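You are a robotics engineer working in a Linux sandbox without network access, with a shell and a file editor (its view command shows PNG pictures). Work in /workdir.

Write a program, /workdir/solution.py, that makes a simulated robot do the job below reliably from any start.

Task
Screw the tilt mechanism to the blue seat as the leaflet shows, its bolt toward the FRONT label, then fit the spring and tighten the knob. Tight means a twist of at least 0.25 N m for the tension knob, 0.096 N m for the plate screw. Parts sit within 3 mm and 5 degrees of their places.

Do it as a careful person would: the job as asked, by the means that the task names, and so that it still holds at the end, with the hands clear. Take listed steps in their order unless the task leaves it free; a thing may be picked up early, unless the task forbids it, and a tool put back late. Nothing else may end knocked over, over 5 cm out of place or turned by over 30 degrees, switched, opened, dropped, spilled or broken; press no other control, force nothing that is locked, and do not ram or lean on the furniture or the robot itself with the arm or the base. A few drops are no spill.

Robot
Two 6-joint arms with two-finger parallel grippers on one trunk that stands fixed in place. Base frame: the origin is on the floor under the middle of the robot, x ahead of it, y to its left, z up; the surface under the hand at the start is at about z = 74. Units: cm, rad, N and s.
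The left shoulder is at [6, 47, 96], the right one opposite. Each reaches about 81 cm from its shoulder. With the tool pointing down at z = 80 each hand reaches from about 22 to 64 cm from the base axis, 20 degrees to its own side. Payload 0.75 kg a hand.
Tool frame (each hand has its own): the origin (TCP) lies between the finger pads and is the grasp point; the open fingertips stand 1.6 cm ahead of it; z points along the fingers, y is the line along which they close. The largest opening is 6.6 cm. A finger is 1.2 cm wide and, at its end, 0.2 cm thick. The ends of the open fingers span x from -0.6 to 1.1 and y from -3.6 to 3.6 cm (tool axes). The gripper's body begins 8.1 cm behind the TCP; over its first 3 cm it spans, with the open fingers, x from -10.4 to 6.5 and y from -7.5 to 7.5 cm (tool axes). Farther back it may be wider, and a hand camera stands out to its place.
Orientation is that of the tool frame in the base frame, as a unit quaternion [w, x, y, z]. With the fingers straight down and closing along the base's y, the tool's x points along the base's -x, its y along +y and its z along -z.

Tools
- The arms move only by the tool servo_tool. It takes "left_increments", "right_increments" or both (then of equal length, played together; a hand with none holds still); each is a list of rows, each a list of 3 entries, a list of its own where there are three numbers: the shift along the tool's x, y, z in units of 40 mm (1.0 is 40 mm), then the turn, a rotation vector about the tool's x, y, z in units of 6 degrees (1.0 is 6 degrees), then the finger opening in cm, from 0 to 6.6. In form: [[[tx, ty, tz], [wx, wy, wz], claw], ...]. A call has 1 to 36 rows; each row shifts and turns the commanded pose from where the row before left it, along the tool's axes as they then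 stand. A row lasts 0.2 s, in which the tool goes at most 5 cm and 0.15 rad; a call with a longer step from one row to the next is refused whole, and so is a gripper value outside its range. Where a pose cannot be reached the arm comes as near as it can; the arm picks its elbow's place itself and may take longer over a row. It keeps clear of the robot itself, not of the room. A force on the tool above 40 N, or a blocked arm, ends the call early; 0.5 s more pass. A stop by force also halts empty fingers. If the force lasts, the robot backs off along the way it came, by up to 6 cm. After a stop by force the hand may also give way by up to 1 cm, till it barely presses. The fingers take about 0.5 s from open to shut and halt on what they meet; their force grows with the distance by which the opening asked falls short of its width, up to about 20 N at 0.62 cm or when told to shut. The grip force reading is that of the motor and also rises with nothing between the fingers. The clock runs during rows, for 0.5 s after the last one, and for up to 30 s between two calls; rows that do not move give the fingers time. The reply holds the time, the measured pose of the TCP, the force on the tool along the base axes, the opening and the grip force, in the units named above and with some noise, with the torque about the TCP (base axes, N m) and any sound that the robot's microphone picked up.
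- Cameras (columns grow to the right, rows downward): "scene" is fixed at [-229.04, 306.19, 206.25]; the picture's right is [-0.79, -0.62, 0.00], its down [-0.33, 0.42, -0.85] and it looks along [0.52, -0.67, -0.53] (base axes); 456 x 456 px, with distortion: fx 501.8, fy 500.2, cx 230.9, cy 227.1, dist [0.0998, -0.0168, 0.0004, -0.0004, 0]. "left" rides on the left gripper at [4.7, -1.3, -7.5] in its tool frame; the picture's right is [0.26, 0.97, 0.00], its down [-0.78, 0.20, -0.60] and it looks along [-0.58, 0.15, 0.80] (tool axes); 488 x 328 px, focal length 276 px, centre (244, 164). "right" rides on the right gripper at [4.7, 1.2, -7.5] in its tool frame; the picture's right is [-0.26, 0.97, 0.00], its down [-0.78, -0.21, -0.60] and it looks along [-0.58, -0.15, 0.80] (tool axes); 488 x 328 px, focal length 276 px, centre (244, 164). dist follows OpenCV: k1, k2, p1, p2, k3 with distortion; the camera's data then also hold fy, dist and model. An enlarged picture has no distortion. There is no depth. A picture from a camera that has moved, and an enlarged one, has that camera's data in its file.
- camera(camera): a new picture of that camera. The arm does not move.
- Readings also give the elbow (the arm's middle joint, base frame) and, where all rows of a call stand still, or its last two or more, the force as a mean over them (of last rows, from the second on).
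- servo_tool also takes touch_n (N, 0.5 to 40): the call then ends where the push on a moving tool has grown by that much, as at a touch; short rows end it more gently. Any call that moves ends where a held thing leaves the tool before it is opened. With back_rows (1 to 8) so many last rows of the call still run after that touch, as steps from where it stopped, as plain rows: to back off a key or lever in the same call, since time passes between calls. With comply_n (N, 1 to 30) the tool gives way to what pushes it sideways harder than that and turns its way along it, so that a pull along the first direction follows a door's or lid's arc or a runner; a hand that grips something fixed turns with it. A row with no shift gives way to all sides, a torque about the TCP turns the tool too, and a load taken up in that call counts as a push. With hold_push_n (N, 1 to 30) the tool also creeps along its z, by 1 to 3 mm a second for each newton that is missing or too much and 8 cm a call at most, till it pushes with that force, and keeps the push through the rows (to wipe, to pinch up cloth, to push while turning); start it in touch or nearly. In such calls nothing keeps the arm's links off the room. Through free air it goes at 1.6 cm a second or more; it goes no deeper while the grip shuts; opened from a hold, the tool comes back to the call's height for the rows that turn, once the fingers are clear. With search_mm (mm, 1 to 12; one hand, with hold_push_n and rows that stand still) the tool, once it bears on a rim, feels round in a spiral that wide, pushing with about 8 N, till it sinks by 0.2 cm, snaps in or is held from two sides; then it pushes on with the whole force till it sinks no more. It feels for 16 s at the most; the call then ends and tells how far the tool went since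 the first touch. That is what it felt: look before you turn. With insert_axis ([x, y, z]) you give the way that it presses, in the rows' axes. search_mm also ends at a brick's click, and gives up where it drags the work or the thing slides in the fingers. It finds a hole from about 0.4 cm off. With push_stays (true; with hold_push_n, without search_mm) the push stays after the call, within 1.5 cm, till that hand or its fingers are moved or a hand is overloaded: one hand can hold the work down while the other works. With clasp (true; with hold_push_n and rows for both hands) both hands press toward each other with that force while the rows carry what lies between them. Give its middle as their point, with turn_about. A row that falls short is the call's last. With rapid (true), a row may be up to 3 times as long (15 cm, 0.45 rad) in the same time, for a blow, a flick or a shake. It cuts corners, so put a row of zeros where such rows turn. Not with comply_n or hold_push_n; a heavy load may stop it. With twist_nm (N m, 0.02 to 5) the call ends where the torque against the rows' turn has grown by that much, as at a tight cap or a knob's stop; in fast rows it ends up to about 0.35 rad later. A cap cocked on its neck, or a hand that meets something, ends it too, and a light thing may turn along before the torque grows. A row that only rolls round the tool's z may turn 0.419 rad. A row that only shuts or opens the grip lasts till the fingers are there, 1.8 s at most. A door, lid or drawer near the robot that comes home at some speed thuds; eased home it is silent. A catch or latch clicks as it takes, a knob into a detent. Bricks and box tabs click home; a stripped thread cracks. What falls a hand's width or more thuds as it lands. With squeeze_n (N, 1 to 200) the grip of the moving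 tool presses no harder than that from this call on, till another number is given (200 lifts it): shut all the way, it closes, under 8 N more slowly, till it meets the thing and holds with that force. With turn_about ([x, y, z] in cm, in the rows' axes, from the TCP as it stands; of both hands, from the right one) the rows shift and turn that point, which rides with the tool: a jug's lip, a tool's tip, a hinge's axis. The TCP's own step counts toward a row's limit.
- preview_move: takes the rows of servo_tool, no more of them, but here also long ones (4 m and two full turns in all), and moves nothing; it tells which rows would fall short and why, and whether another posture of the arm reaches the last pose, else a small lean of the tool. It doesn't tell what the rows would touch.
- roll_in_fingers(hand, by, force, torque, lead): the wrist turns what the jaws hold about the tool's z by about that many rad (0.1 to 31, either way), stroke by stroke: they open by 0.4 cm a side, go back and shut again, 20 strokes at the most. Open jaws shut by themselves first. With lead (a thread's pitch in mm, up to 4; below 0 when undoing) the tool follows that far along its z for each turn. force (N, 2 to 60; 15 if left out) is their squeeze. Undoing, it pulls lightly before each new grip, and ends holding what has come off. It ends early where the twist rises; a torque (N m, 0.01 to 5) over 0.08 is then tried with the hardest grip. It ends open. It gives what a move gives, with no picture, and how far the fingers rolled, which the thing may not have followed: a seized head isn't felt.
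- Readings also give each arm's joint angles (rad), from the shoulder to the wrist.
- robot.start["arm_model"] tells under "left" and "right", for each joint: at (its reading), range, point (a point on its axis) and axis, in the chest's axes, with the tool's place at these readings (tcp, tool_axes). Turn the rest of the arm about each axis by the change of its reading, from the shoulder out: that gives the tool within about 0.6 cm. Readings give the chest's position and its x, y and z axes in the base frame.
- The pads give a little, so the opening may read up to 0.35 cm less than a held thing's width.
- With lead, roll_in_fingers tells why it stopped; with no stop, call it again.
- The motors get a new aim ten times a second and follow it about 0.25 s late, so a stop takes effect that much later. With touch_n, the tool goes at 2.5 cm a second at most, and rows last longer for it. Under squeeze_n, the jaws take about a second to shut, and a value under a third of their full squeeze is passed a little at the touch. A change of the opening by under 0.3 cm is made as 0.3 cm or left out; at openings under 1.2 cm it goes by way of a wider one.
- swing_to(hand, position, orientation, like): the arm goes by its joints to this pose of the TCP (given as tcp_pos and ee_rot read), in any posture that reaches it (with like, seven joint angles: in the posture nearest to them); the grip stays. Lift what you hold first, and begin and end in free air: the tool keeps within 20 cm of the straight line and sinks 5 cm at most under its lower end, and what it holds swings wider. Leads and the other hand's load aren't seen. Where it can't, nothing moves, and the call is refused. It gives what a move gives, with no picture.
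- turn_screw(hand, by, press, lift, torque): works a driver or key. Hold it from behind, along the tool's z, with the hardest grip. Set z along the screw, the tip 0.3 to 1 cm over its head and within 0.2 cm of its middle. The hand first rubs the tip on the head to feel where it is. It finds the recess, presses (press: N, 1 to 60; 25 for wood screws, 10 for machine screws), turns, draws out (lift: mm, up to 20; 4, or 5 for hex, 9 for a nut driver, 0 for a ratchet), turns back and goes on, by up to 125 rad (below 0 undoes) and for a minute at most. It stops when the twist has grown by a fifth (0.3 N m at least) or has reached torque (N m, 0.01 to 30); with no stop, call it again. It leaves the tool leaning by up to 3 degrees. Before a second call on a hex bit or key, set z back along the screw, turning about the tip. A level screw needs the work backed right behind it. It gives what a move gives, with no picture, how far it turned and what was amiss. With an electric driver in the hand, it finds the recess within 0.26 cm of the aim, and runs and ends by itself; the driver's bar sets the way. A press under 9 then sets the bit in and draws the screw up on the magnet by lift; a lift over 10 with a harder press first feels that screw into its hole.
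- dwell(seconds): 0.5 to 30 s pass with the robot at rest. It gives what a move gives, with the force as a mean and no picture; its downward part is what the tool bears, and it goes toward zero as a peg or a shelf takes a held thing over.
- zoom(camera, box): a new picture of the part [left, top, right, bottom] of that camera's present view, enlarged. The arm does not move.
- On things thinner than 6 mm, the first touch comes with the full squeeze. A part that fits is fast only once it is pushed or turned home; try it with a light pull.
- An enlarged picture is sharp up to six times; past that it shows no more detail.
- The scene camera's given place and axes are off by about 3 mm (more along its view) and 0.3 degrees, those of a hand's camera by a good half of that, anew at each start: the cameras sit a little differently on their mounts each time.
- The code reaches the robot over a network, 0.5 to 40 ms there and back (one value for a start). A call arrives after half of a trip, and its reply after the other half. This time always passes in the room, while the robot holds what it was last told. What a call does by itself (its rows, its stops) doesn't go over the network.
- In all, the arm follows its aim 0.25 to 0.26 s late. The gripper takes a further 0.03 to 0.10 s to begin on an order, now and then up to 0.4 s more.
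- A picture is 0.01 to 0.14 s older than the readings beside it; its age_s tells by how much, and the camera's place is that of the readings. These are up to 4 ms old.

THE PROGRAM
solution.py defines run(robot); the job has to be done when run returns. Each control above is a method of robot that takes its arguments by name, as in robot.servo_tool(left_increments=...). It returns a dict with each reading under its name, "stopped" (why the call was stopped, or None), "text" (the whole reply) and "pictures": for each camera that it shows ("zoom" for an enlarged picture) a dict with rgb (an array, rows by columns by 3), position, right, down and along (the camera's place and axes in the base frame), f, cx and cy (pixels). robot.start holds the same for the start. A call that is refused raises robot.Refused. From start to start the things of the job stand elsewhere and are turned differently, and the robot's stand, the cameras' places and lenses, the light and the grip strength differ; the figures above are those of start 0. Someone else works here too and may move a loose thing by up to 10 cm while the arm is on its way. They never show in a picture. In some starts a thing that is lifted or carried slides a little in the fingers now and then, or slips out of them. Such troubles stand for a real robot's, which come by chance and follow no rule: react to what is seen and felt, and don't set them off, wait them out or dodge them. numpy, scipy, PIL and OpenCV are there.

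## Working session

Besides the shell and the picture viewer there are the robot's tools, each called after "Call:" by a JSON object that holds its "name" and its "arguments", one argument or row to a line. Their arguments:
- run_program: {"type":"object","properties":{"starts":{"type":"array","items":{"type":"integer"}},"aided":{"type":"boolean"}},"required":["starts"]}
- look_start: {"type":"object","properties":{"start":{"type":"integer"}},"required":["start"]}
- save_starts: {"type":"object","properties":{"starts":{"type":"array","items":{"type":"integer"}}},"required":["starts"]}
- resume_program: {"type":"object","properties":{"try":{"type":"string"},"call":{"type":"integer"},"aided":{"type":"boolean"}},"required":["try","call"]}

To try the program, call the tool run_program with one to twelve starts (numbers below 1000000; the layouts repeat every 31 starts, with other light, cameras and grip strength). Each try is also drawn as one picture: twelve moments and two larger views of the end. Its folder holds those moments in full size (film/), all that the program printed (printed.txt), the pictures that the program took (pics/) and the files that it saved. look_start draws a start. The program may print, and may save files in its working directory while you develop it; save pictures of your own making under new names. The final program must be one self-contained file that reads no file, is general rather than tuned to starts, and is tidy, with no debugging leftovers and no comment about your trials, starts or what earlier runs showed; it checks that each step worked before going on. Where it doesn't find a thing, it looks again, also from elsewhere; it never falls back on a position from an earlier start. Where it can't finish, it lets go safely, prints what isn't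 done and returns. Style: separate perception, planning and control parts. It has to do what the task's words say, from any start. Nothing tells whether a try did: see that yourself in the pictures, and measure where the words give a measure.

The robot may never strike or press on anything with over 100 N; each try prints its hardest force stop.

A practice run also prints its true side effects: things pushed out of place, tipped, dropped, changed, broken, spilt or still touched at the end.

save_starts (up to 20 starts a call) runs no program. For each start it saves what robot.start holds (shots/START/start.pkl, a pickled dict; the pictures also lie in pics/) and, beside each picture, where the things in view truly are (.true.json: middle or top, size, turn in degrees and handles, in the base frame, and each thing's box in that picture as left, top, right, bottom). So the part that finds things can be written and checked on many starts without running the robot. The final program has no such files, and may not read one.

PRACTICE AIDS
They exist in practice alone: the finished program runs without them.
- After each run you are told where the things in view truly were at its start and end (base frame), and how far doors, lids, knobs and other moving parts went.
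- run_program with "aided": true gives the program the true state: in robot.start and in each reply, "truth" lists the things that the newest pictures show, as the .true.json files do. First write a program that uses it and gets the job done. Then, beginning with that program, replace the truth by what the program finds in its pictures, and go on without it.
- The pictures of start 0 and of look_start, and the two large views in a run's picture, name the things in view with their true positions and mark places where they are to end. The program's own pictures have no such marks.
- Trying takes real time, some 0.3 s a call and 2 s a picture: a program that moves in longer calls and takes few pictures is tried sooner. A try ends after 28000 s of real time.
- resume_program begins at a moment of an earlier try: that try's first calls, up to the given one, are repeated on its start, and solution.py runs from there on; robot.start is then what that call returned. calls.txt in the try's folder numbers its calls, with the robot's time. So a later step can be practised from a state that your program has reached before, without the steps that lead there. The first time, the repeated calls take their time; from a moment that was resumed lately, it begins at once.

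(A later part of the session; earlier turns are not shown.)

View /workdir/m1.png

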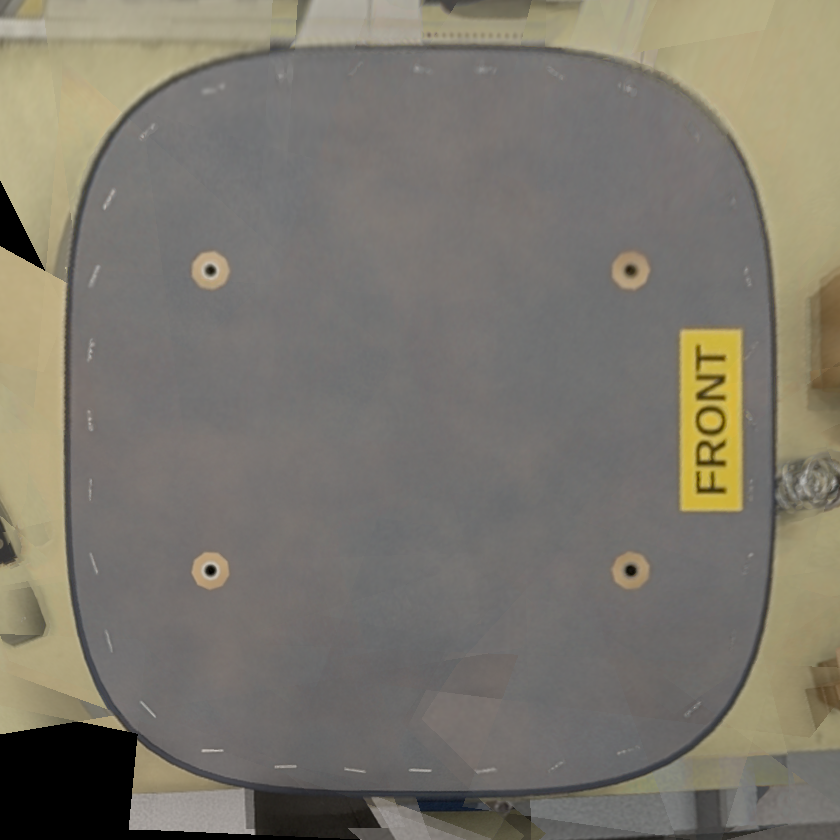

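```bash
cd /workdir; ls; ls src dev; wc -l src/*.py; cat mk.sh; cat src/10_geometry.py
```

```text
D.pkl
dev
last.sh
lg.py
m1.png
m2.png
mk.sh
mm.py
mont.py
o.txt
old
pics
runs
shots
solution.py
src
start0
t1.py
t10.py
t11.py
t12.py
t13.py
t14.py
t15.py
t16.py
t17.py
t18.py
t19.py
t2.py
t20.py
t21.py
t3.py
t4.py
t5.py
t6.py
t7.py
t8.py
t9.py
tab.py
tab2.py
dev:
an.py
e1.py
e10.py
e11.py
e12.py
e13.py
e14.py
e15.py
e16.py
e17.py
e18.py
e19.py
e2.py
e20.py
e21.py
e22.py
e23.py
e24.py
e25.py
e26.py
e27.py
e28.py
e29.py
e3.py
e30.py
e4.py
e5.py
e6.py
e7.py
e8.py
e9.py
fine.py
kin.py
off.py
plot.py
rec.py
rec2.py
xlib.py

src:
10_geometry.py
20_vision.py
25_parts.py
30_perception.py
40_planning.py
50_control.py
60_task.py
  230 src/10_geometry.py
  250 src/20_vision.py
   87 src/25_parts.py
  111 src/30_perception.py
  229 src/40_planning.py
  228 src/50_control.py
   94 src/60_task.py
 1229 total
#!/bin/bash
cd /workdir; cat src/[1-6]*.py dev/rec2.py "$@" > solution.py
import itertools
import math

import cv2
import numpy as np
from scipy.optimize import least_squares
from scipy.spatial import ConvexHull
from scipy.spatial.transform import Rotation

# ======================================================================================
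# Geometry and arm kinematics (cm, rad)
# ======================================================================================

UP = np.array([0.0, 0.0, 1.0])
DOWN = np.diag([-1.0, 1.0, -1.0])
deg = math.radians


class Failure(Exception):
    """A step could not be done."""


def rot_x(a):
    c, s = math.cos(a), math.sin(a)
    return np.array([[1.0, 0, 0], [0, c, -s], [0, s, c]])


def rot_y(a):
    c, s = math.cos(a), math.sin(a)
    return np.array([[c, 0, s], [0, 1.0, 0], [-s, 0, c]])


def rot_z(a):
    c, s = math.cos(a), math.sin(a)
    return np.array([[c, -s, 0], [s, c, 0], [0, 0, 1.0]])


def exp_rot(v):
    return cv2.Rodrigues(np.asarray(v, float).reshape(3, 1))[0]


def log_rot(R):
    return Rotation.from_matrix(R).as_rotvec()


def nearest_rotation(M):
    u, _, vt = np.linalg.svd(M)
    return u @ vt


def unit(v):
    return np.asarray(v, float) / np.linalg.norm(v)


def norm(v):
    return float(np.linalg.norm(v))


def wrap(a, period=2 * math.pi):
    return (a + period / 2) % period - period / 2


def turn_between(a, b):
    """The shortest rotation that takes direction a to direction b."""
    a, b = unit(a), unit(b)
    axis = np.cross(a, b)
    return exp_rot(axis / max(norm(axis), 1e-12) * math.atan2(norm(axis), a @ b))


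class Pose:
    """A rigid placement: x -> R x + p."""

    def __init__(self, p=(0.0, 0.0, 0.0), R=None):
        self.p = np.array(p, float)
        self.R = np.eye(3) if R is None else np.array(R, float)

    def __call__(self, points):
        return np.asarray(points, float) @ self.R.T + self.p

    def __matmul__(self, other):
        return Pose(self(other.p), self.R @ other.R)

    def inverse(self):
        return Pose(-self.R.T @ self.p, self.R.T)

    def shifted(self, offset):
        return Pose(self.p + np.asarray(offset, float), self.R)

    def nudged(self, v):
        """Shifted by v[:3] and turned about its own origin by the rotation vector v[3:]."""
        return Pose(self.p + v[:3], exp_rot(v[3:6]) @ self.R)

    def turned_about(self, point, R):
        return Pose(point + R @ (self.p - point), R @ self.R)

    def toward(self, other, share):
        return self.nudged(np.r_[other.p - self.p, log_rot(other.R @ self.R.T)] * share)

    @property
    def yaw(self):
        return math.atan2(self.R[1, 0], self.R[0, 0])


def leaning(azimuth, lean, roll=0.0):
    """A tool orientation: leaned from straight down toward an azimuth, then rolled about its z."""
    return rot_z(azimuth) @ rot_y(-lean) @ DOWN @ rot_z(roll)


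class Arm:
    """One arm. Joint vectors are motor readings; the calibration maps them to true poses."""

    LOW = np.array([-3.054, -1.815, 0.035, -3.054, -1.833, -3.054])
    HIGH = np.array([3.054, 1.222, 3.107, 3.054, 2.199, 3.054])
    # Spread of the calibration: joint zeros, shift and tilt of the base, shift and turn of the camera.
    SPREAD = np.array([0.015, 0.01, 0.01, 0.03, 0.03, 0.05, 0.15, 0.15, 0.2] + [0.006] * 2 + [0.22] * 3 + [0.003] * 3)

    def __init__(self, name, start):
        model = start["arm_model"][name]
        points = np.array(model["point"])
        self.name = name
        self.side = 1.0 if name == "right" else -1.0
        self.shoulder = np.round(points[1] + start["chest position"], 1)
        self.upper = np.array([5.96, 0.0, 30.0])
        self.fore = 30.0
        self.hand = 19.97
        s = self.side
        self.nominal_mount = Pose([4.714, 1.25 * s, -7.51], nearest_rotation(
            [[-0.2563 * s, -0.7760, -0.5764], [0.9666, -0.2057 * s, -0.1529 * s], [0.0, -0.5963, 0.8028]]))
        self.calibrate(np.zeros(len(self.SPREAD)))

    def calibrate(self, values):
        self.values = np.array(values)
        self.zero = self.values[:6]
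        tilt = exp_rot([values[9], values[10], 0.0])
        self.base = Pose(self.shoulder + values[6:9] - tilt @ self.shoulder, tilt)
        self.mount = self.nominal_mount.nudged(self.values[11:17])

    def chain(self, q):
        """Nominal tool pose, a point on each joint's axis, and the axes."""
        s = self.side
        R1 = rot_z(s * q[0])
        R2 = R1 @ rot_y(q[1])
        R3 = R2 @ rot_y(q[2])
        R4 = R3 @ rot_z(s * q[3])
        R5 = R4 @ rot_y(q[4])
        R6 = R5 @ rot_z(s * q[5])
        elbow = self.shoulder + R2 @ self.upper
        wrist = elbow + R3[:, 2] * self.fore
        points = np.array([self.shoulder, self.shoulder, elbow, wrist, wrist, wrist])
        axes = np.array([s * UP, R1[:, 1], R1[:, 1], s * R3[:, 2], R4[:, 1], s * R5[:, 2]])
        return Pose(wrist + R6[:, 2] * self.hand, R6), points, axes

    def links(self, postures):
        """For many postures at once: true elbows, wrists and tool orientations."""
        q = np.atleast_2d(postures) + self.zero
        s = self.side
        upper = Rotation.from_euler("ZY", np.c_[s * q[:, 0], q[:, 1]]).as_matrix()
        fore = Rotation.from_euler("ZY", np.c_[s * q[:, 0], q[:, 1] + q[:, 2]]).as_matrix()
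        tool = fore @ Rotation.from_euler("ZYZ", q[:, 3:] * [s, 1, s]).as_matrix()
        elbow = self.shoulder + upper @ self.upper
        return self.base(elbow), self.base(elbow + fore[:, :, 2] * self.fore), self.base.R @ tool

    def tool(self, q):
        return self.base @ self.chain(q + self.zero)[0]

    def camera(self, q):
        return self.tool(q) @ self.mount

    def jacobian(self, q, point=(0.0, 0.0, 0.0)):
        pose, points, axes = self.chain(q)
        return np.vstack([np.cross(axes, pose(point) - points).T, axes.T])

    def weight(self, q):
        """The torque (N m) that the arm's own weight puts on each joint."""
        pose, points, axes = self.chain(q)
        parts = (0.3 * points[1] + 0.7 * points[2], 7.8, 2), ((points[2] + points[3]) / 2, 5.4, 3), \
            (pose([-0.5, 0, -11]), 7.4, 6)
        return sum((np.cross(place - points, -newtons * UP) * axes).sum(1) * (np.arange(6) < joints)
                   for place, newtons, joints in parts) / 100

    def joints_of(self, reply):
        """The joint readings, sharpened by the finer reading of the tool's pose."""
        q = np.delete(np.array(reply[self.name + "_joint angles"], float), 2)
        w, x, y, z = reply[self.name + "_ee_rot"]
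        pose, J = self.chain(q)[0], self.jacobian(q)
        turn = log_rot(Rotation.from_quat([x, y, z, w]).as_matrix() @ pose.R.T)
        A = np.vstack([J[:3] / 0.012, J[3:] / 0.0008, np.eye(6) / 0.0006])
        b = np.r_[(reply[self.name + "_tcp_pos"] - pose.p) / 0.012, turn / 0.0008, np.zeros(6)]
        return q + np.linalg.lstsq(A, b, rcond=None)[0]

    def postures(self, pose, margin=0.05):
        """The elbow-up joint vectors that put the tool at a true pose."""
        pose = self.base.inverse() @ pose
        d = pose.p - pose.R[:, 2] * self.hand - self.shoulder
        length, offset = norm(self.upper), math.atan2(self.upper[0], self.upper[2])
        c = (d @ d - length ** 2 - self.fore ** 2) / (2 * length * self.fore)
        if abs(c) >= 1:
            return []
        bend, pan = math.acos(c), math.atan2(d[1], d[0])
        lift = (math.atan2(math.hypot(d[0], d[1]), d[2]) - offset
                - math.atan2(self.fore * math.sin(bend), length + self.fore * c))
        M = (rot_z(pan) @ rot_y(lift + bend + offset)).T @ pose.R
        found = []
        for k in (1.0, -1.0):
            q = np.array([self.side * pan, lift, bend + offset,
                          self.side * math.atan2(k * M[1, 2], k * M[0, 2]),
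                          k * math.acos(min(1.0, max(-1.0, M[2, 2]))),
                          self.side * math.atan2(k * M[2, 1], -k * M[2, 0])])
            if (q > self.LOW + margin).all() and (q < self.HIGH - margin).all():
                found.append(q - self.zero)
        return found

    def between(self, a, b, count):
        """Postures from a to b on which the tool turns evenly about one axis; None if the wrist cannot follow."""
        path = np.linspace(a, b, count) + self.zero
        begin, end = self.chain(path[0])[0].R, self.chain(path[-1])[0].R
        tool = Rotation.from_rotvec(np.outer(np.linspace(0, 1, count), log_rot(end @ begin.T))).as_matrix() @ begin
        fore = Rotation.from_euler("ZY", np.c_[self.side * path[:, 0], path[:, 1] + path[:, 2]]).as_matrix()
        M, k = fore.transpose(0, 2, 1) @ tool, math.copysign(1.0, path[0, 4])
        path[:, 3] = self.side * np.arctan2(k * M[:, 1, 2], k * M[:, 0, 2])
        path[:, 4] = k * np.arccos(M[:, 2, 2].clip(-1, 1))
        path[:, 5] = self.side * np.arctan2(k * M[:, 2, 1], -k * M[:, 2, 0])
        path -= self.zero
        smooth = np.abs(np.diff(path, axis=0)).max() < 0.5 and norm(path[-1] - b) < 0.01
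        return path if smooth and (path > self.LOW + 0.02).all() and (path < self.HIGH - 0.02).all() else None

    def solve(self, pose, near, margin=0.05):
        """The posture for a pose that lies nearest to another one, or None."""
        return min(self.postures(pose, margin), key=lambda q: norm(q - near), default=None)
```

```bash
cd /workdir; cat src/20_vision.py src/25_parts.py
```

```text
# ======================================================================================
# Perception
# ======================================================================================

FOCAL = 275.5
SIZE = np.array([488.0, 328.0])


class View:
    """A picture of a hand's camera. Its place follows the arm's calibration."""

    FINGER = np.array([(x, y, z) for xs, ys, z in (((-0.6, 0.6), (-0.05, 0.3), 1.7), ((-2.0, 2.4), (-0.05, 2.0), -2.8),
                                                   ((-2.8, 3.3), (-0.05, 2.6), -4.6), ((-2.8, 3.3), (-0.05, 2.6), -6.2))
                       for x in xs for y in ys])
    FINGER_FACES = ConvexHull(FINGER).equations

    def __init__(self, arm, q, gap, picture=None, spheres=None):
        """spheres are the centres and radii that cover the other arm."""
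        self.arm = arm
        self.q = q
        self.gap = gap
        self.spheres = spheres
        self.f, self.centre = FOCAL, SIZE / 2
        self._clear = None
        if picture is not None:
            self.rgb = picture["rgb"].astype(np.float32)
            self.f, self.centre = picture["f"], np.array([picture["cx"], picture["cy"]])

    @property
    def pose(self):
        return self.arm.camera(self.q)

    def project(self, points):
        local = self.pose.inverse()(points)
        return local[..., :2] / np.maximum(local[..., 2:], 0.1) * self.f + self.centre

    def rays(self, pixels):
        flat = (np.asarray(pixels, float) - self.centre) / self.f
        return np.concatenate([flat, np.ones_like(flat[..., :1])], axis=-1) @ self.pose.R.T

    def on_level(self, pixels, z):
        """Where the pixels' rays meet a level plane."""
        rays, eye = self.rays(pixels), self.pose.p
        return eye + rays * (z - eye[2]) / rays[..., 2:]

    def shows(self, points, border=1.0, slack=0.1):
        """Which points lie in the picture and not behind a finger or the other arm."""
        pixels = self.project(points)
        seen = ((pixels > border) & (pixels < SIZE - border)).all(-1)
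        eye = self.arm.mount.p
        sight = self.arm.tool(self.q).inverse()(points) - eye
        for side in (np.array([1, 1, 1]), np.array([1, -1, 1])):
            outside = self.FINGER_FACES[:, :3] @ (eye * side - [0, self.gap / 2, 0]) + self.FINGER_FACES[:, 3] - slack
            rate = (sight * side) @ self.FINGER_FACES[:, :3].T + 1e-9
            crossing = -outside / rate
            seen &= np.where(rate < 0, crossing, 0).max(-1) > np.where(rate > 0, crossing, 1).min(-1).clip(max=1)
        if self.spheres is not None:
            sight, centres = points - self.pose.p, self.spheres[0] - self.pose.p
            along, length = sight @ centres.T, (sight ** 2).sum(-1, keepdims=True)
            share = np.clip(along / length, 0, 1)
            seen &= ((centres ** 2).sum(1) - 2 * share * along + share ** 2 * length > self.spheres[1] ** 2).all(-1)
        return seen

    def clear(self):
        """A coarse picture of where distant things would show."""
        if self._clear is None:
            pixels = np.dstack(np.meshgrid(np.arange(2, SIZE[0], 4), np.arange(2, SIZE[1], 4)))
            self._clear = self.shows(self.pose.p + 60 * self.rays(pixels), 0, 0.3).astype(np.uint8)
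        return self._clear

    def sample(self, points):
        """The colours at a grid of points in space."""
        pixels = (self.project(points) - 0.5).astype(np.float32)
        return cv2.remap(self.rgb, pixels[..., 0], pixels[..., 1], cv2.INTER_CUBIC, borderMode=cv2.BORDER_REPLICATE)

    def grain(self, point):
        """The size of a pixel at a point."""
        return norm(point - self.pose.p) / self.f


def brightness(rgb):
    return np.log(np.maximum(rgb.mean(-1), 0) + 25)


def warmth(rgb):
    """High for yellow, orange and wood; near zero for grey, black and steel."""
    return 4 * (rgb[..., 0] - rgb[..., 2]) / (np.maximum(rgb.sum(-1), 0) + 90)


def redness(rgb):
    """High for wood; near zero for the table, grey and steel."""
    return 12 * (rgb[..., 0] - rgb[..., 1]) / (np.maximum(rgb.sum(-1), 0) + 90)


class Outline:
    """Points along an edge, with the directions that lead from its higher shade to its lower one.

    A wall of some depth may hang from the edge, facing outward (depth > 0) or inward (depth < 0).
    Where that wall shows, the edge to be seen is its foot.
    """

    def __init__(self, points, outward, shade=brightness, depth=0.0):
        self.points = np.array(points, float)
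        self.outward = np.array(outward, float)
        self.shade = shade
        self.depth = depth

    @classmethod
    def circle(cls, centre, radius, sign=1, count=48, **options):
        """A level circle; with sign 1 the shade is higher inside."""
        angles = np.arange(count) * 2 * math.pi / count
        spokes = np.c_[np.cos(angles), np.sin(angles), np.zeros(count)]
        return cls(centre + radius * spokes, sign * spokes, **options)

    @classmethod
    def polygon(cls, corners, z, sign=1, spacing=0.3, **options):
        """A level polygon with its corners counter-clockwise."""
        points, outward = [], []
        for a, b in zip(corners, np.roll(corners, -1, axis=0)):
            count, along = max(1, round(norm(b - a) / spacing)), unit(b - a)
            points += [[*(a + (b - a) * (i + 0.5) / count), z] for i in range(count)]
            outward += [[sign * along[1], -sign * along[0], 0.0]] * count
        return cls(points, outward, **options)

    @classmethod
    def rectangle(cls, low, high, z, **options):
        return cls.polygon(np.array([low, (high[0], low[1]), high, (low[0], high[1])], float), z, **options)

    def at(self, pose, eye):
        """The edge as it shows from a point when its thing is at a pose."""
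        points, outward = pose(self.points), self.outward @ pose.R.T
        wall = self.depth * ((eye - points) * outward).sum(1) > 0
        return Outline(points - np.outer(wall * abs(self.depth), pose.R[:, 2]), outward, self.shade)

    def trace(self, view, reach):
        """For each point: how far outward the edge really lies, how clear it is (0 to 1), and if it is in view."""
        across = np.linalg.norm(view.project(self.points + 0.01 * self.outward) - view.project(self.points), axis=1)
        step = np.maximum(0.005 / np.maximum(across, 1e-6), reach / 30)
        marks = np.arange(-36, 37)
        offsets = step[:, None] * marks
        strip = self.shade(view.sample(self.points[:, None] + offsets[..., None] * self.outward[:, None]))
        fall = -cv2.sepFilter2D(strip, -1, np.float32([-1, -3, -4, -3, 0, 3, 4, 3, 1]) / 11, np.float32([1]))
        best = np.where(np.abs(offsets) <= np.maximum(reach, step[:, None]), fall, -9)[:, 1:-1].argmax(1) + 1
        before, peak, after = (fall[np.arange(len(best)), best + k] for k in (-1, 0, 1))
        fraction = np.clip((before - after) / np.minimum(2 * (before - 2 * peak + after), -1e-6), -1, 1)
        found = (marks[best] + fraction) * step
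        shown = view.shows(self.points + found[:, None] * self.outward, 3, 0.25)
        real = (peak >= before) & (peak >= after) & shown
        return found, real * np.clip(peak / 0.15 - 0.2, 0, 1), shown


def robust_solve(A, b, weights, scale, prior):
    """Least squares that lets go of residuals well beyond scale. Gives the solution and each row's last weight."""
    x = np.zeros(A.shape[1])
    for spread in scale * np.array([30, 10, 5, 3, 2, 1.5, 1, 1, 1]):
        w = weights / (1 + ((A @ x - b) / spread) ** 2) ** 2
        x = np.linalg.solve(A.T @ (A * w[:, None]) + np.diag((scale / np.asarray(prior)) ** 2), A.T @ (w * b))
    return x, w


def fit_outlines(views, outlines, pose, reach, free="xy"):
    """Moves a pose until its outlines lie on the edges in the views.

    free names what may change: x, y, z, t (turn), a and b (tilts). Gives the pose and the share of the points in
    view that fit.
    """
    prior = [(3.0 if name in "xyz" else 0.5) if name in free else 1e-7 for name in "xyzabt"] + [0.03] * len(outlines)
    scale = max(0.02, 0.6 * min(view.grain(pose.p) for view in views))
    for share in (1.0, 0.5, 0.25):
        rows, misses, weights, in_view = [], [], [], 0
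        for view, (k, outline) in itertools.product(views, enumerate(outlines)):
            placed = outline.at(pose, view.pose.p)
            found, clear, shown = placed.trace(view, max(reach * share, 2.5 * scale))
            sight = placed.points - view.pose.p
            tangent = np.cross(placed.outward, pose.R[:, 2])
            normal = np.cross(tangent, sight)
            normal *= (np.sign((normal * placed.outward).sum(1)) / np.linalg.norm(normal, axis=1))[:, None]
            slant = (normal * placed.outward).sum(1)
            growth = np.zeros((len(found), len(outlines)))
            growth[:, k] = 1
            rows.append(np.c_[normal, np.cross(placed.points - pose.p, normal), growth])
            misses.append(found * slant)
            weights.append(clear)
            in_view += shown.sum()
        change, weights = robust_solve(np.vstack(rows), np.concatenate(misses), np.concatenate(weights), scale, prior)
        pose = pose.nudged(change)
    return pose, weights.sum() / max(in_view, 0.6 * len(weights) / len(views))


class Plan:
    """A view redrawn as seen from straight above, on the level of a centre point."""

    def __init__(self, view, centre, half, step):
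        cells = math.ceil(half / step)
        size, camera = (2 * cells + 1,) * 2, view.pose
        self.corner, self.step = centre - [cells * step, cells * step, 0], step
        local = camera.R.T @ np.c_[[step, 0, 0], [0, step, 0], self.corner - camera.p]
        rgb, spacing = view.rgb, step / view.grain(centre)
        if spacing > 1.3:
            rgb = cv2.GaussianBlur(rgb, (0, 0), 0.4 * spacing)

        def redrawn(image, shrink, **options):
            f, (cx, cy) = view.f / shrink, view.centre / shrink - 0.5
            return cv2.warpPerspective(image, np.array([[f, 0, cx], [0, f, cy], [0, 0, 1]]) @ local, size, **options)

        self.rgb = redrawn(rgb, 1, flags=cv2.INTER_CUBIC | cv2.WARP_INVERSE_MAP, borderMode=cv2.BORDER_REPLICATE)
        ahead = local[2, 0] * np.arange(size[0]) + local[2, 1] * np.arange(size[0])[:, None] + local[2, 2] > 1
        self.seen = ahead & (redrawn(view.clear(), 4, flags=cv2.INTER_NEAREST | cv2.WARP_INVERSE_MAP) > 0)
        self.blur = max(1.0, 0.8 * view.grain(centre) / step)

    def slopes(self, shade):
        """The direction of the shade's fall; of unit length where there is a clear edge."""
        image = cv2.GaussianBlur(shade(self.rgb), (0, 0), self.blur)
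        gx, gy = (cv2.Sobel(image, -1, *order) * self.blur / 8 for order in ((1, 0), (0, 1)))
        size = np.sqrt(gx ** 2 + gy ** 2 + 0.035 ** 2)
        return -gx / size * self.seen, -gy / size * self.seen


def search(views, outlines, centre, half, step, yaws=(0.0,), count=1):
    """The places within half of a centre where level outlines match the views best: (score, pose) pairs."""
    rim = math.ceil(max(np.linalg.norm(o.points[:, :2], axis=1).max() for o in outlines) / step) + 1
    outlines = outlines + [Outline(o.points - abs(o.depth) * UP, o.outward, o.shade) for o in outlines if abs(o.depth) > 1]
    layers = []
    for z, shade in dict.fromkeys((o.points[0, 2], o.shade) for o in outlines):
        plans = [Plan(view, centre + z * UP, half + rim * step, step) for view in views]
        own = [o for o in outlines if (o.points[0, 2], o.shade) == (z, shade)]
        layers.append((np.vstack([o.points for o in own]), np.vstack([o.outward for o in own]),
                       np.sum([[*plan.slopes(shade), plan.seen] for plan in plans], axis=0, dtype=np.float32)))
    enough = 0.7 * sum(len(o.points) for o in outlines) * min(len(views), 1.5)
    best = turn = None
    for yaw in yaws:
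        sums = 0
        for points, outward, maps in layers:
            cells = np.round(points @ rot_z(yaw).T / step).astype(int) + rim
            kernels = np.zeros((3, 2 * rim + 1, 2 * rim + 1), np.float32)
            for kernel, values in zip(kernels, [*(outward @ rot_z(yaw).T).T[:2], 1.0]):
                np.add.at(kernel, (cells[:, 1], cells[:, 0]), values)
            sums = sums + np.array([cv2.filter2D(image, -1, kernel)[rim:-rim, rim:-rim]
                                    for image, kernel in zip(maps, kernels)])
        score = (sums[0] + sums[1]) / np.maximum(sums[2], enough)
        turn = np.full(score.shape, yaw) if best is None else np.where(score > best, yaw, turn)
        best = score if best is None else np.maximum(best, score)
    found = []
    for _ in range(count):
        row, column = np.unravel_index(best.argmax(), best.shape)
        offset = (np.array([column, row]) - len(best) // 2) * step
        found.append((float(best[row, column]), Pose(centre + np.r_[offset, 0], rot_z(turn[row, column]))))
        cv2.circle(best, (int(column), int(row)), rim, -1.0, -1)
    return found


# ---- the things: their sizes, and the edges by which they are known

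TABLE = 74.0


def grid(xs, ys, z=0.0):
    return np.array([[(x, y, z) for x in xs] for y in ys])


class Seat:
    """Frame: the middle of the inserts, on the upturned underside; x toward the FRONT label."""

    TOP = TABLE + 5.8
    HOLES = np.array([[10.5, 7.5, 0], [-10.5, 7.5, 0], [-10.5, -7.5, 0], [10.5, -7.5, 0]])
    NUT = [Outline.circle([0, 0, 0], 0.92), Outline.circle([0, 0, 0], 0.29, -1, count=24),
           Outline.circle([0, 0, 0], 0.92, shade=warmth, count=24)]
    LABEL = grid(np.linspace(12.8, 15.2, 7), np.linspace(-3.5, 3.5, 15))


def mirrored(quarter):
    """A polygon from its corners in the first quadrant."""
    half = np.vstack([quarter, np.array(quarter)[::-1] * [-1, 1]])
    return np.vstack([half, -half])


class Mechanism:
    """Frame: the middle of the holes, on the plate's underside; x toward the bolt."""

    NAME, STEP, PERIOD, SCORE, SHARE = "tilt mechanism", 0.3, 2 * math.pi, 0.35, 0.35
    PLATE = 0.25
    BOLT = np.array([5.5, 0.0, 9.76])
    RIM = Outline.polygon(mirrored([(11.52, 0.5), (11.65, 3.3), (12.0, 6.0), (12.0, 8.3), (11.5, 8.9), (9.3, 8.9),
                                    (8.7, 8.2), (8.05, 6.85), (6.8, 5.6), (4.6, 4.8), (0.5, 4.64)]),
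                          PLATE, -1, 0.6, depth=-PLATE)
    MARKS = [Outline.rectangle((-10.0, -2.3), (-8.0, 2.3), PLATE), Outline.circle([-2.2, 0, 5.08], 1.9, count=32),
             Outline.circle([-2.2, 0, 5.08], 1.5, -1, count=32)]
    EDGES = [RIM] + MARKS
    BOXES = [((-12, -9, 0), (12, 9, 0.3)), ((-4.7, -2.8, 0), (8.2, 2.8, 4.0)), ((-4.1, -1.9, 0), (-0.3, 1.9, 5.1)),
             ((5.0, -0.5, 0), (6.0, 0.5, 9.8)), ((-5.5, 0, 0), (0.5, 19.7, 3.2))]
    SPHERES = ([(x, y, 0.6, 0.6) for x in (-11.4, 11.4) for y in (-8.3, -3, 3, 8.3)]
               + [(x, 0, 2.5, 2.8) for x in (-3, 2, 6)] + [(5.5, 0, 9, 0.8), (-2.5, 11, 2.3, 1), (-2.5, 17.5, 2.3, 2.2)])
    WEIGHT, WIDTH = 10.0, 5.57
    # Grips across the housing: x and z of the grasp point, the way the tool leans (0 is toward the bolt) and how far.
    CARRY_GRIPS = [(0.3, 2.3, 0.0, deg(10)), (0.3, 2.6, 0.0, deg(25)), (0.4, 3.0, 0.0, deg(38)),
                   (0.4, 3.4, 0.0, deg(48)), (0.4, 3.6, 0.0, deg(58)), (0.8, 3.7, math.pi, deg(63))]


class ScrewBlock:
    NAME, STEP, PERIOD, SCORE, SHARE = "screw block", 0.25, math.pi, 0.25, 0.4
    EDGES = [Outline.rectangle((-7.5, -2.2), (7.5, 2.2), 2.0, shade=redness, depth=2.0)]
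    HEADS = np.array([[x, 0, 3.15] for x in (-5.25, -1.75, 1.75, 5.25)])
    BOXES = [((-7.5, -2.2, 0), (7.5, 2.2, 2.0)), ((-5.8, -0.5, 0), (5.8, 0.5, 3.15))]


class Spring:
    NAME, STEP, PERIOD, SCORE, SHARE = "spring", 0.12, 0, 0.4, 0.3
    HEIGHT = 4.0
    EDGES = [Outline.circle([0, 0, 3.8], 1.05, -1), Outline.circle([0, 0, 3.8], 1.5, -1, shade=warmth, depth=-3.6)]
    BOXES = [((-1.5, -1.5, 0), (1.5, 1.5, HEIGHT))]


class Knob:
    NAME, STEP, PERIOD, SCORE, SHARE = "tension knob", 0.15, 0, 0.55, 0.5
    HEIGHT = 4.8
    EDGES = [Outline.circle([0, 0, HEIGHT], 2.08), Outline.circle([0, 0, HEIGHT], 0.42, -1, count=24)]
    BOXES = [((-2.6, -2.6, 0), (2.6, 2.6, HEIGHT))]


class ToolBlock:
    """Frame: x toward the electric driver's hole."""

    NAME, STEP, PERIOD, SCORE, SHARE = "tool block", 0.3, math.pi, 0.2, 0.3
    EDGES = [Outline.rectangle((-9.5, -3.5), (9.5, 3.5), 7.0, shade=redness, depth=7.0, spacing=0.4)]
    HOLE = np.array([4.2, 0.0, 0.6])
    BOXES = [((-9.5, -3.5, 0), (9.5, 3.5, 7.0)), ((-6.0, -1.8, 0), (-2.4, 1.8, 19.7))]


class Driver:
    """Frame: the tip of the bit."""

    NAME, STEP, PERIOD, SCORE, SHARE = "electric screwdriver", 0.08, math.pi / 2, 0.3, 0.35
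    LENGTH = 22.0
    EDGES = [Outline.polygon(mirrored([(0.5, 0.08), (0.08, 0.08), (0.08, 0.5)]), LENGTH, -1, 0.08, shade=warmth),
             Outline.rectangle((-2.05, -2.05), (2.05, 2.05), LENGTH - 0.2, shade=warmth, depth=10.5)]
    BOXES = [((-2.1, -2.6, 8.6), (2.1, 2.1, LENGTH)), ((-0.4, -0.4, 0), (0.4, 0.4, 9))]
```

```bash
cd /workdir; cat src/30_perception.py src/40_planning.py
```

```text
# ---- finding the things

def locate(views, kind, centre, half, yaw=None):
    """Looks for an upright thing of a kind within half of a centre, and near a yaw if that is given."""
    if kind.PERIOD == 0:
        yaws = [0.0]
    else:
        turn = 1.5 * kind.STEP / max(np.linalg.norm(o.points[:, :2], axis=1).max() for o in kind.EDGES)
        yaws = np.arange(0, kind.PERIOD, turn) if yaw is None else yaw + np.arange(-3, 4) * turn
    fits = [fit_outlines(views, kind.EDGES, pose, 2 * kind.STEP, "xyt" if kind.PERIOD else "xy")
            for score, pose in search(views, kind.EDGES, centre, half, kind.STEP, yaws, count=2) if score > kind.SCORE]
    pose, share = max(fits, key=lambda fit: fit[1], default=(None, 0.0))
    return pose if share > kind.SHARE else None


def find_nuts(view, centre, half):
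    """The seat's threaded inserts that show in a view, as points on the seat's level."""
    found = []
    for score, pose in search([view], Seat.NUT, centre, half, 0.1, count=6):
        if score > 0.55 and view.shows(Outline.circle(pose.p, 1.0).points, 3, 0.3).all():
            pose, share = fit_outlines([view], Seat.NUT[:2], pose, 0.25)
            if share > 0.55:
                found.append(pose.p)
    return np.array(found).reshape(-1, 3)


def fit_level(model, found):
    """The level pose that brings model points nearest to found points."""
    a, b = model - model.mean(0), found - found.mean(0)
    R = rot_z(math.atan2((a[:, 0] * b[:, 1] - a[:, 1] * b[:, 0]).sum(), (a[:, :2] * b[:, :2]).sum()))
    return Pose(found.mean(0) - R @ model.mean(0), R)


def seat_from_nuts(found):
    """The seat's pose but for a half turn, from three or four inserts; None if they form no such pattern."""
    for count in (4, 3):
        for chosen in itertools.permutations(found, count):
            for model in (Seat.HOLES[:count], Seat.HOLES[-count:]):
                pose = fit_level(model, np.array(chosen))
                if np.linalg.norm(pose(model) - chosen, axis=1).max() < 1.6:
                    return pose
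    return None


def label_side(views, seat):
    """+1 if the yellow FRONT label lies toward the pose's x, -1 if it lies opposite, 0 if that is unclear."""
    shares = []
    for side in (1, -1):
        spots = seat(Seat.LABEL * [side, 1, 1])
        values = np.concatenate([warmth(view.sample(spots))[view.shows(spots, 2, 0.3)] for view in views])
        shares.append((values > 0.7).mean() if len(values) > 30 else None)
    front, back = shares
    if front is None or back is None or abs(front - back) < 0.3:
        return 0
    return 1 if front > back else -1


class Calibration:
    """Fits both arms' errors and the seat's place to sightings of the seat's inserts."""

    def __init__(self, arms):
        self.arms = arms
        self.sightings = []

    def add(self, view, seat, found):
        """Notes the found inserts that lie near their expected places; gives their number."""
        gaps = np.linalg.norm(seat(Seat.HOLES)[:, None] - found, axis=2)
        pairs = [(k, row.argmin()) for k, row in enumerate(gaps) if len(row) and row.min() < 5]
        if pairs:
            holes, picks = np.array(pairs).T
            self.sightings.append((view, holes, view.project(found[picks])))
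        return len(pairs)

    def solve(self, seat):
        """Gives the seat's pose and each view's miss in pixels."""
        size = len(Arm.SPREAD)

        def misses(values):
            for i, arm in enumerate(self.arms):
                arm.calibrate(values[3 + i * size:3 + (i + 1) * size] * Arm.SPREAD)
            holes = seat.nudged(np.array([values[0], values[1], 0, 0, 0, values[2] / 20]))(Seat.HOLES)
            return [view.project(holes[which]) - pixels for view, which, pixels in self.sightings]

        def residuals(values):
            return np.concatenate([miss.ravel() / 0.25 for miss in misses(values)] + [values[:3] / 10, values[3:] / 1.5])

        begin = np.concatenate([np.zeros(3)] + [arm.values / Arm.SPREAD for arm in self.arms])
        values = least_squares(residuals, begin, loss="soft_l1", f_scale=3, max_nfev=30, ftol=1e-5).x
        errors = np.array([np.abs(miss).max() for miss in misses(values)])
        return seat.nudged(np.array([values[0], values[1], 0, 0, 0, values[2] / 20])), errors

    @staticmethod
    def telling(arm, postures, points, count):
        """Of many postures, the few whose pictures of the points tell most about the arm's errors."""
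        values, slopes = arm.values, []
        views = [View(arm, q, 6.6) for q in postures]
        shown = [points[view.shows(points, 20, 0.8)] for view in views]
        for change in np.vstack([np.zeros(len(values)), np.diag(0.1 * Arm.SPREAD)]):
            arm.calibrate(values + change)
            slopes.append([view.project(part).ravel() for view, part in zip(views, shown)])
        arm.calibrate(values)
        gains = [np.array(pixels[1:]) - pixels[0] for pixels in zip(*slopes)]
        gains = [J @ J.T / (0.1 * 0.25) ** 2 for J in gains]
        known, chosen = np.eye(len(values)), []
        for _ in range(min(count, len(gains))):
            chosen.append(max((i for i in range(len(gains)) if i not in chosen),
                              key=lambda i: np.linalg.slogdet(known + gains[i])[1]))
            known = known + gains[chosen[-1]]
        return [postures[i] for i in chosen]

# ======================================================================================
# Planning
# ======================================================================================

class Box:
    """An obstacle: the span from low to high in some frame."""

    def __init__(self, low, high, frame=Pose()):
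        self.centre = frame(np.add(low, high) / 2)
        self.R = frame.R
        self.half = np.subtract(high, low) / 2

    def distance(self, points):
        d = np.abs((points - self.centre) @ self.R) - self.half
        return np.linalg.norm(np.maximum(d, 0), axis=-1) + np.minimum(d.max(-1), 0)

    def blocks(self, eye, points):
        """Which lines of sight from the eye to the points pass through the box."""
        a = (eye - self.centre) @ self.R
        d = (np.atleast_2d(points) - eye) @ self.R + 1e-9
        t0, t1 = (-self.half - a) / d, (self.half - a) / d
        return np.maximum(np.minimum(t0, t1).max(-1), 0) < np.minimum(np.maximum(t0, t1).min(-1), 0.97)


class Body:
    """Spheres (x, y, z, radius) that cover an arm, its gripper and what that holds."""

    FINGERTIP = [(0.0, 0.1, 1.0, 0.7), (0.1, 0.3, -0.5, 1.1)]
    FINGER = [(0.2, 0.7, -2.5, 1.7), (-1.3, 1.2, -5.0, 1.7), (1.9, 1.2, -5.0, 1.7)]
    PALM = ([(x, y, -8.4, 1.8) for x in (-1.1, 1.1) for y in (-6.3, -3.2, 0.0, 3.2, 6.3)]
            + [(-1.2, 0, -11.5, 3.7), (-6.0, 0, -12.0, 2.9), (-9.3, 0, -11.4, 3.2), (-1.0, 0, -15.5, 3.5)])
    ALONG = np.linspace(0.0, 1.0, 8)[:, None]

    def __init__(self, arm):
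        self.arm = arm
        self.opening = 6.6
        self.load = np.zeros((0, 4))

    def hand_spheres(self, tips, load):
        fingers = [(x, side * (y + self.opening / 2), z, r) for side in (-1, 1)
                   for x, y, z, r in self.FINGER + (self.FINGERTIP if tips else [])]
        camera = [(3.3, 1.2 * self.arm.side, -8.6, 1.0), (5.3, 1.2 * self.arm.side, -8.0, 1.4)]
        return np.vstack([fingers, self.PALM, camera] + ([self.load] if tips and load else []))

    def spheres(self, postures, tips=True, load=True):
        """Centres (posture, sphere, xyz) and radii: eight on the forearm, eight on the upper arm, then the hand."""
        elbow, wrist, R = self.arm.links(postures)
        hand = self.hand_spheres(tips, load)
        centres = np.concatenate([
            wrist[:, None] + self.ALONG * (elbow - wrist)[:, None],
            elbow[:, None] + 0.7 * self.ALONG * (self.arm.shoulder - elbow)[:, None],
            wrist[:, None] + (hand[:, :3] + [0, 0, self.arm.hand]) @ R.transpose(0, 2, 1)], axis=1)
        return centres, np.r_[[3.4] * 8, [4.5] * 8, hand[:, 3]]


class Planner:
    """Finds postures and paths for one arm among the obstacles and the other arm."""

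    MARGIN = 2.0
    LEVER = np.array([50.0, 55.0, 45.0, 16.0, 24.0, 13.0])
    TRUNK = Box([-30, -60, 0], [12, 60, 99]), Box([-30, -18, 0], [12, 18, 190])

    def __init__(self, body, obstacles):
        """obstacles maps names to lists of boxes."""
        self.body = body
        self.arm = body.arm
        self.obstacles = obstacles
        self.other = None
        self.random = np.random.default_rng(0)

    def clearance(self, postures, ignore=(), tips=True):
        """For each posture, the least distance to anything that it should not touch."""
        centres, radii = self.body.spheres(postures, tips)
        hand, sizes = centres[:, 16:], radii[16:]
        gaps = [box.distance(centres) - radii for name, boxes in self.obstacles.items()
                if name not in ignore for box in boxes]
        gaps += [box.distance(hand) - sizes for box in self.TRUNK]
        gaps.append(self._gaps(hand, sizes, centres[:, 3:16], radii[3:16]) + 1.5)
        if "other arm" not in ignore:
            gaps.append(self._gaps(centres, radii, *self.other.body.spheres(self.other.q)) - 0.5)
        return np.min([gap.min(1) for gap in gaps], axis=0)

    @staticmethod
    def _gaps(a, ra, b, rb):
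        square = (a * a).sum(-1)[..., None] + (b * b).sum(-1)[:, None] - 2 * a @ b.transpose(0, 2, 1)
        return (np.sqrt(np.maximum(square, 0)) - rb).min(-1) - ra

    def strain(self, q):
        """How awkward a posture is: stretched, near a joint's end, or with the wrist nearly straight."""
        room = np.minimum(q - Arm.LOW, Arm.HIGH - q)
        return (np.sum(np.maximum(0.3 - room, 0)) * 6 + max(0.35 - abs(q[4]), 0) * 8
                + max(0.65 - q[2], 0) * 5 + max(q[2] - 2.3, 0) * 2)

    def distance(self, a, b):
        return np.linalg.norm((a - b) * self.LEVER, axis=-1)

    def line(self, start, goal, step=2.0):
        """Postures along a straight line from a posture to a pose; None if a part is out of reach."""
        begin = self.arm.tool(start)
        count = max(1, math.ceil(max(norm(goal.p - begin.p), 20 * norm(log_rot(goal.R @ begin.R.T))) / step))
        path = [start]
        for i in range(1, count + 1):
            q = self.arm.solve(begin.toward(goal, i / count), path[-1], 0.02)
            if q is None or np.abs(q - path[-1]).max() > 0.7:
                return None
            path.append(q)
        return path

    def vantages(self, target, distance, slant, count, ignore=(), margin=3.0):
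        """Random free postures whose camera looks at a target from a range of distances and of angles to the vertical."""
        found = []
        for _ in range(60 * count):
            turns = self.random.uniform([-math.pi, slant[0], -math.pi], [math.pi, slant[1], math.pi])
            R = leaning(*turns)
            sight = R @ unit(np.r_[self.random.normal(size=2) * [0.1, 0.15] + [0, -0.1], 1.0])
            camera = Pose(target - sight * self.random.uniform(*distance), R)
            found += [q for q in self.arm.postures(camera @ self.arm.mount.inverse(), 0.1) if abs(q[4]) > 0.15]
            if len(found) >= 3 * count:
                break
        found = np.array(found).reshape(-1, 6)
        return list(found[self.clearance(found, ignore) > margin]) if len(found) else []

    def in_sight(self, q, points, ignore=(), border=12):
        """Which points the camera would show at a posture, with nothing in the way."""
        view = View(self.arm, q, self.body.opening, spheres=self.other.cover())
        seen, eye = view.shows(points, border, 0.5), view.pose.p
        for name, boxes in self.obstacles.items():
            for box in boxes if name not in ignore else ():
                seen &= ~box.blocks(eye, points)
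        return seen

    def in_order(self, start, postures):
        """The postures, each time going on to the nearest."""
        left, ordered = list(postures), [start]
        while left:
            ordered.append(left.pop(int(self.distance(np.array(left), ordered[-1]).argmin())))
        return ordered[1:]

    def leg(self, a, b, steady):
        """Close-set postures from a to b: a straight joint move, or one that keeps the hand's tilt."""
        count = 2 + int(self.distance(a, b) / 2.0)
        return self.arm.between(a, b, count + 1) if steady else np.linspace(a, b, count)

    def route(self, start, goal, steady=False, ignore=(), rounds=500):
        """The corners of a free path between two postures, or None."""
        ends = np.array([start, goal])
        at_ends = self.clearance(ends, ignore)

        def free(a, b):
            """How far one gets from a toward b; None if nowhere."""
            steps = self.leg(a, b, steady)
            if steps is None:
                return None
            near_ends = (at_ends - 0.3 + 0.12 * self.distance(steps[:, None], ends)).min(1)
            good = self.clearance(steps, ignore) >= np.minimum(self.MARGIN, near_ends)
            return b if good.all() else steps[good.argmin() - 2] if good.argmin() > 3 else None

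        if steady and start[4] * goal[4] < 0:
            return None
        path = [start, goal] if free(start, goal) is goal else self._grow(start, goal, free, steady, rounds)
        return path and self._shorten(path, free, steady)

    def _sample(self, anchor, steady):
        """A random posture round another one, likelier above it and nearer to the robot."""
        pose = self.arm.tool(anchor)
        while True:
            wide = self.random.random()
            turn = rot_z(self.random.normal() * 1.5 * wide)
            if not steady:
                turn = turn @ exp_rot(self.random.normal(size=3) * 0.6 * wide)
            shift = (self.random.normal(size=3) * [16, 22, 9] + [-4, 0, 10]) * wide + 2 * UP
            found = [q for q in self.arm.postures(Pose(pose.p + shift, turn @ pose.R))
                     if not steady or q[4] * anchor[4] > 0]
            if found:
                return found[self.random.integers(len(found))]

    def _grow(self, start, goal, free, steady, rounds):
        """Grows a tree from each end until they meet."""
        trees = [[(start, None)], [(goal, None)]]

        def reach(tree, target):
            index = int(self.distance(np.array([q for q, _ in tree]), target).argmin())
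            reached = free(tree[index][0], target)
            if reached is not None:
                tree.append((reached, index))
            return reached

        for turn in range(rounds):
            one, other = trees[turn % 2], trees[1 - turn % 2]
            anchors = trees[self.random.integers(2)]
            reached = reach(one, self._sample(anchors[int(len(anchors) * self.random.random() ** 2)][0], steady))
            if reached is not None and reach(other, reached) is reached:
                halves = []
                for tree in trees:
                    halves.append([tree[-1]])
                    while halves[-1][-1][1] is not None:
                        halves[-1].append(tree[halves[-1][-1][1]])
                return [q for q, _ in halves[0][::-1] + halves[1][1:]]
        return None

    def _shorten(self, path, free, steady):
        def without_detours(path):
            kept = [0]
            while kept[-1] < len(path) - 1:
                kept.append(next(j for j in range(len(path) - 1, kept[-1], -1)
                                 if j == kept[-1] + 1 or free(path[kept[-1]], path[j]) is path[j]))
            return [path[i] for i in kept]

        path = without_detours(path)
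        for _ in range(14 * (len(path) - 2)):
            i = self.random.integers(1, len(path) - 1)
            side = self.leg(path[i], path[i + self.random.choice([-1, 1])], steady)
            across = self.leg(path[i - 1], path[i + 1], steady)
            if across is not None:
                side = self.leg(path[i], across[self.random.integers(len(across))], steady)
            moved = None if side is None else side[len(side) // 3]
            if moved is not None and free(path[i - 1], moved) is moved and free(moved, path[i + 1]) is path[i + 1]:
                path[i] = moved
        return without_detours(path)

    def stands(self, pose, way, back, ignore=(), margin=0.5):
        """The postures for a pose that the hand can come up to along a way: (strain, posture, posture back cm before)."""
        found = []
        for q in self.arm.postures(pose, 0.08):
            path = self.line(q, pose.shifted(-back * np.asarray(way))) if q[2] > 0.42 and abs(q[4]) > 0.12 else None
            if path is not None and path[-1][2] > 0.3 and self.clearance(path, ignore, tips=False).min() > margin:
                found.append((max(self.strain(path[0]), self.strain(path[-1])), q, path[-1]))
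        return sorted(found, key=lambda stand: stand[0])
```

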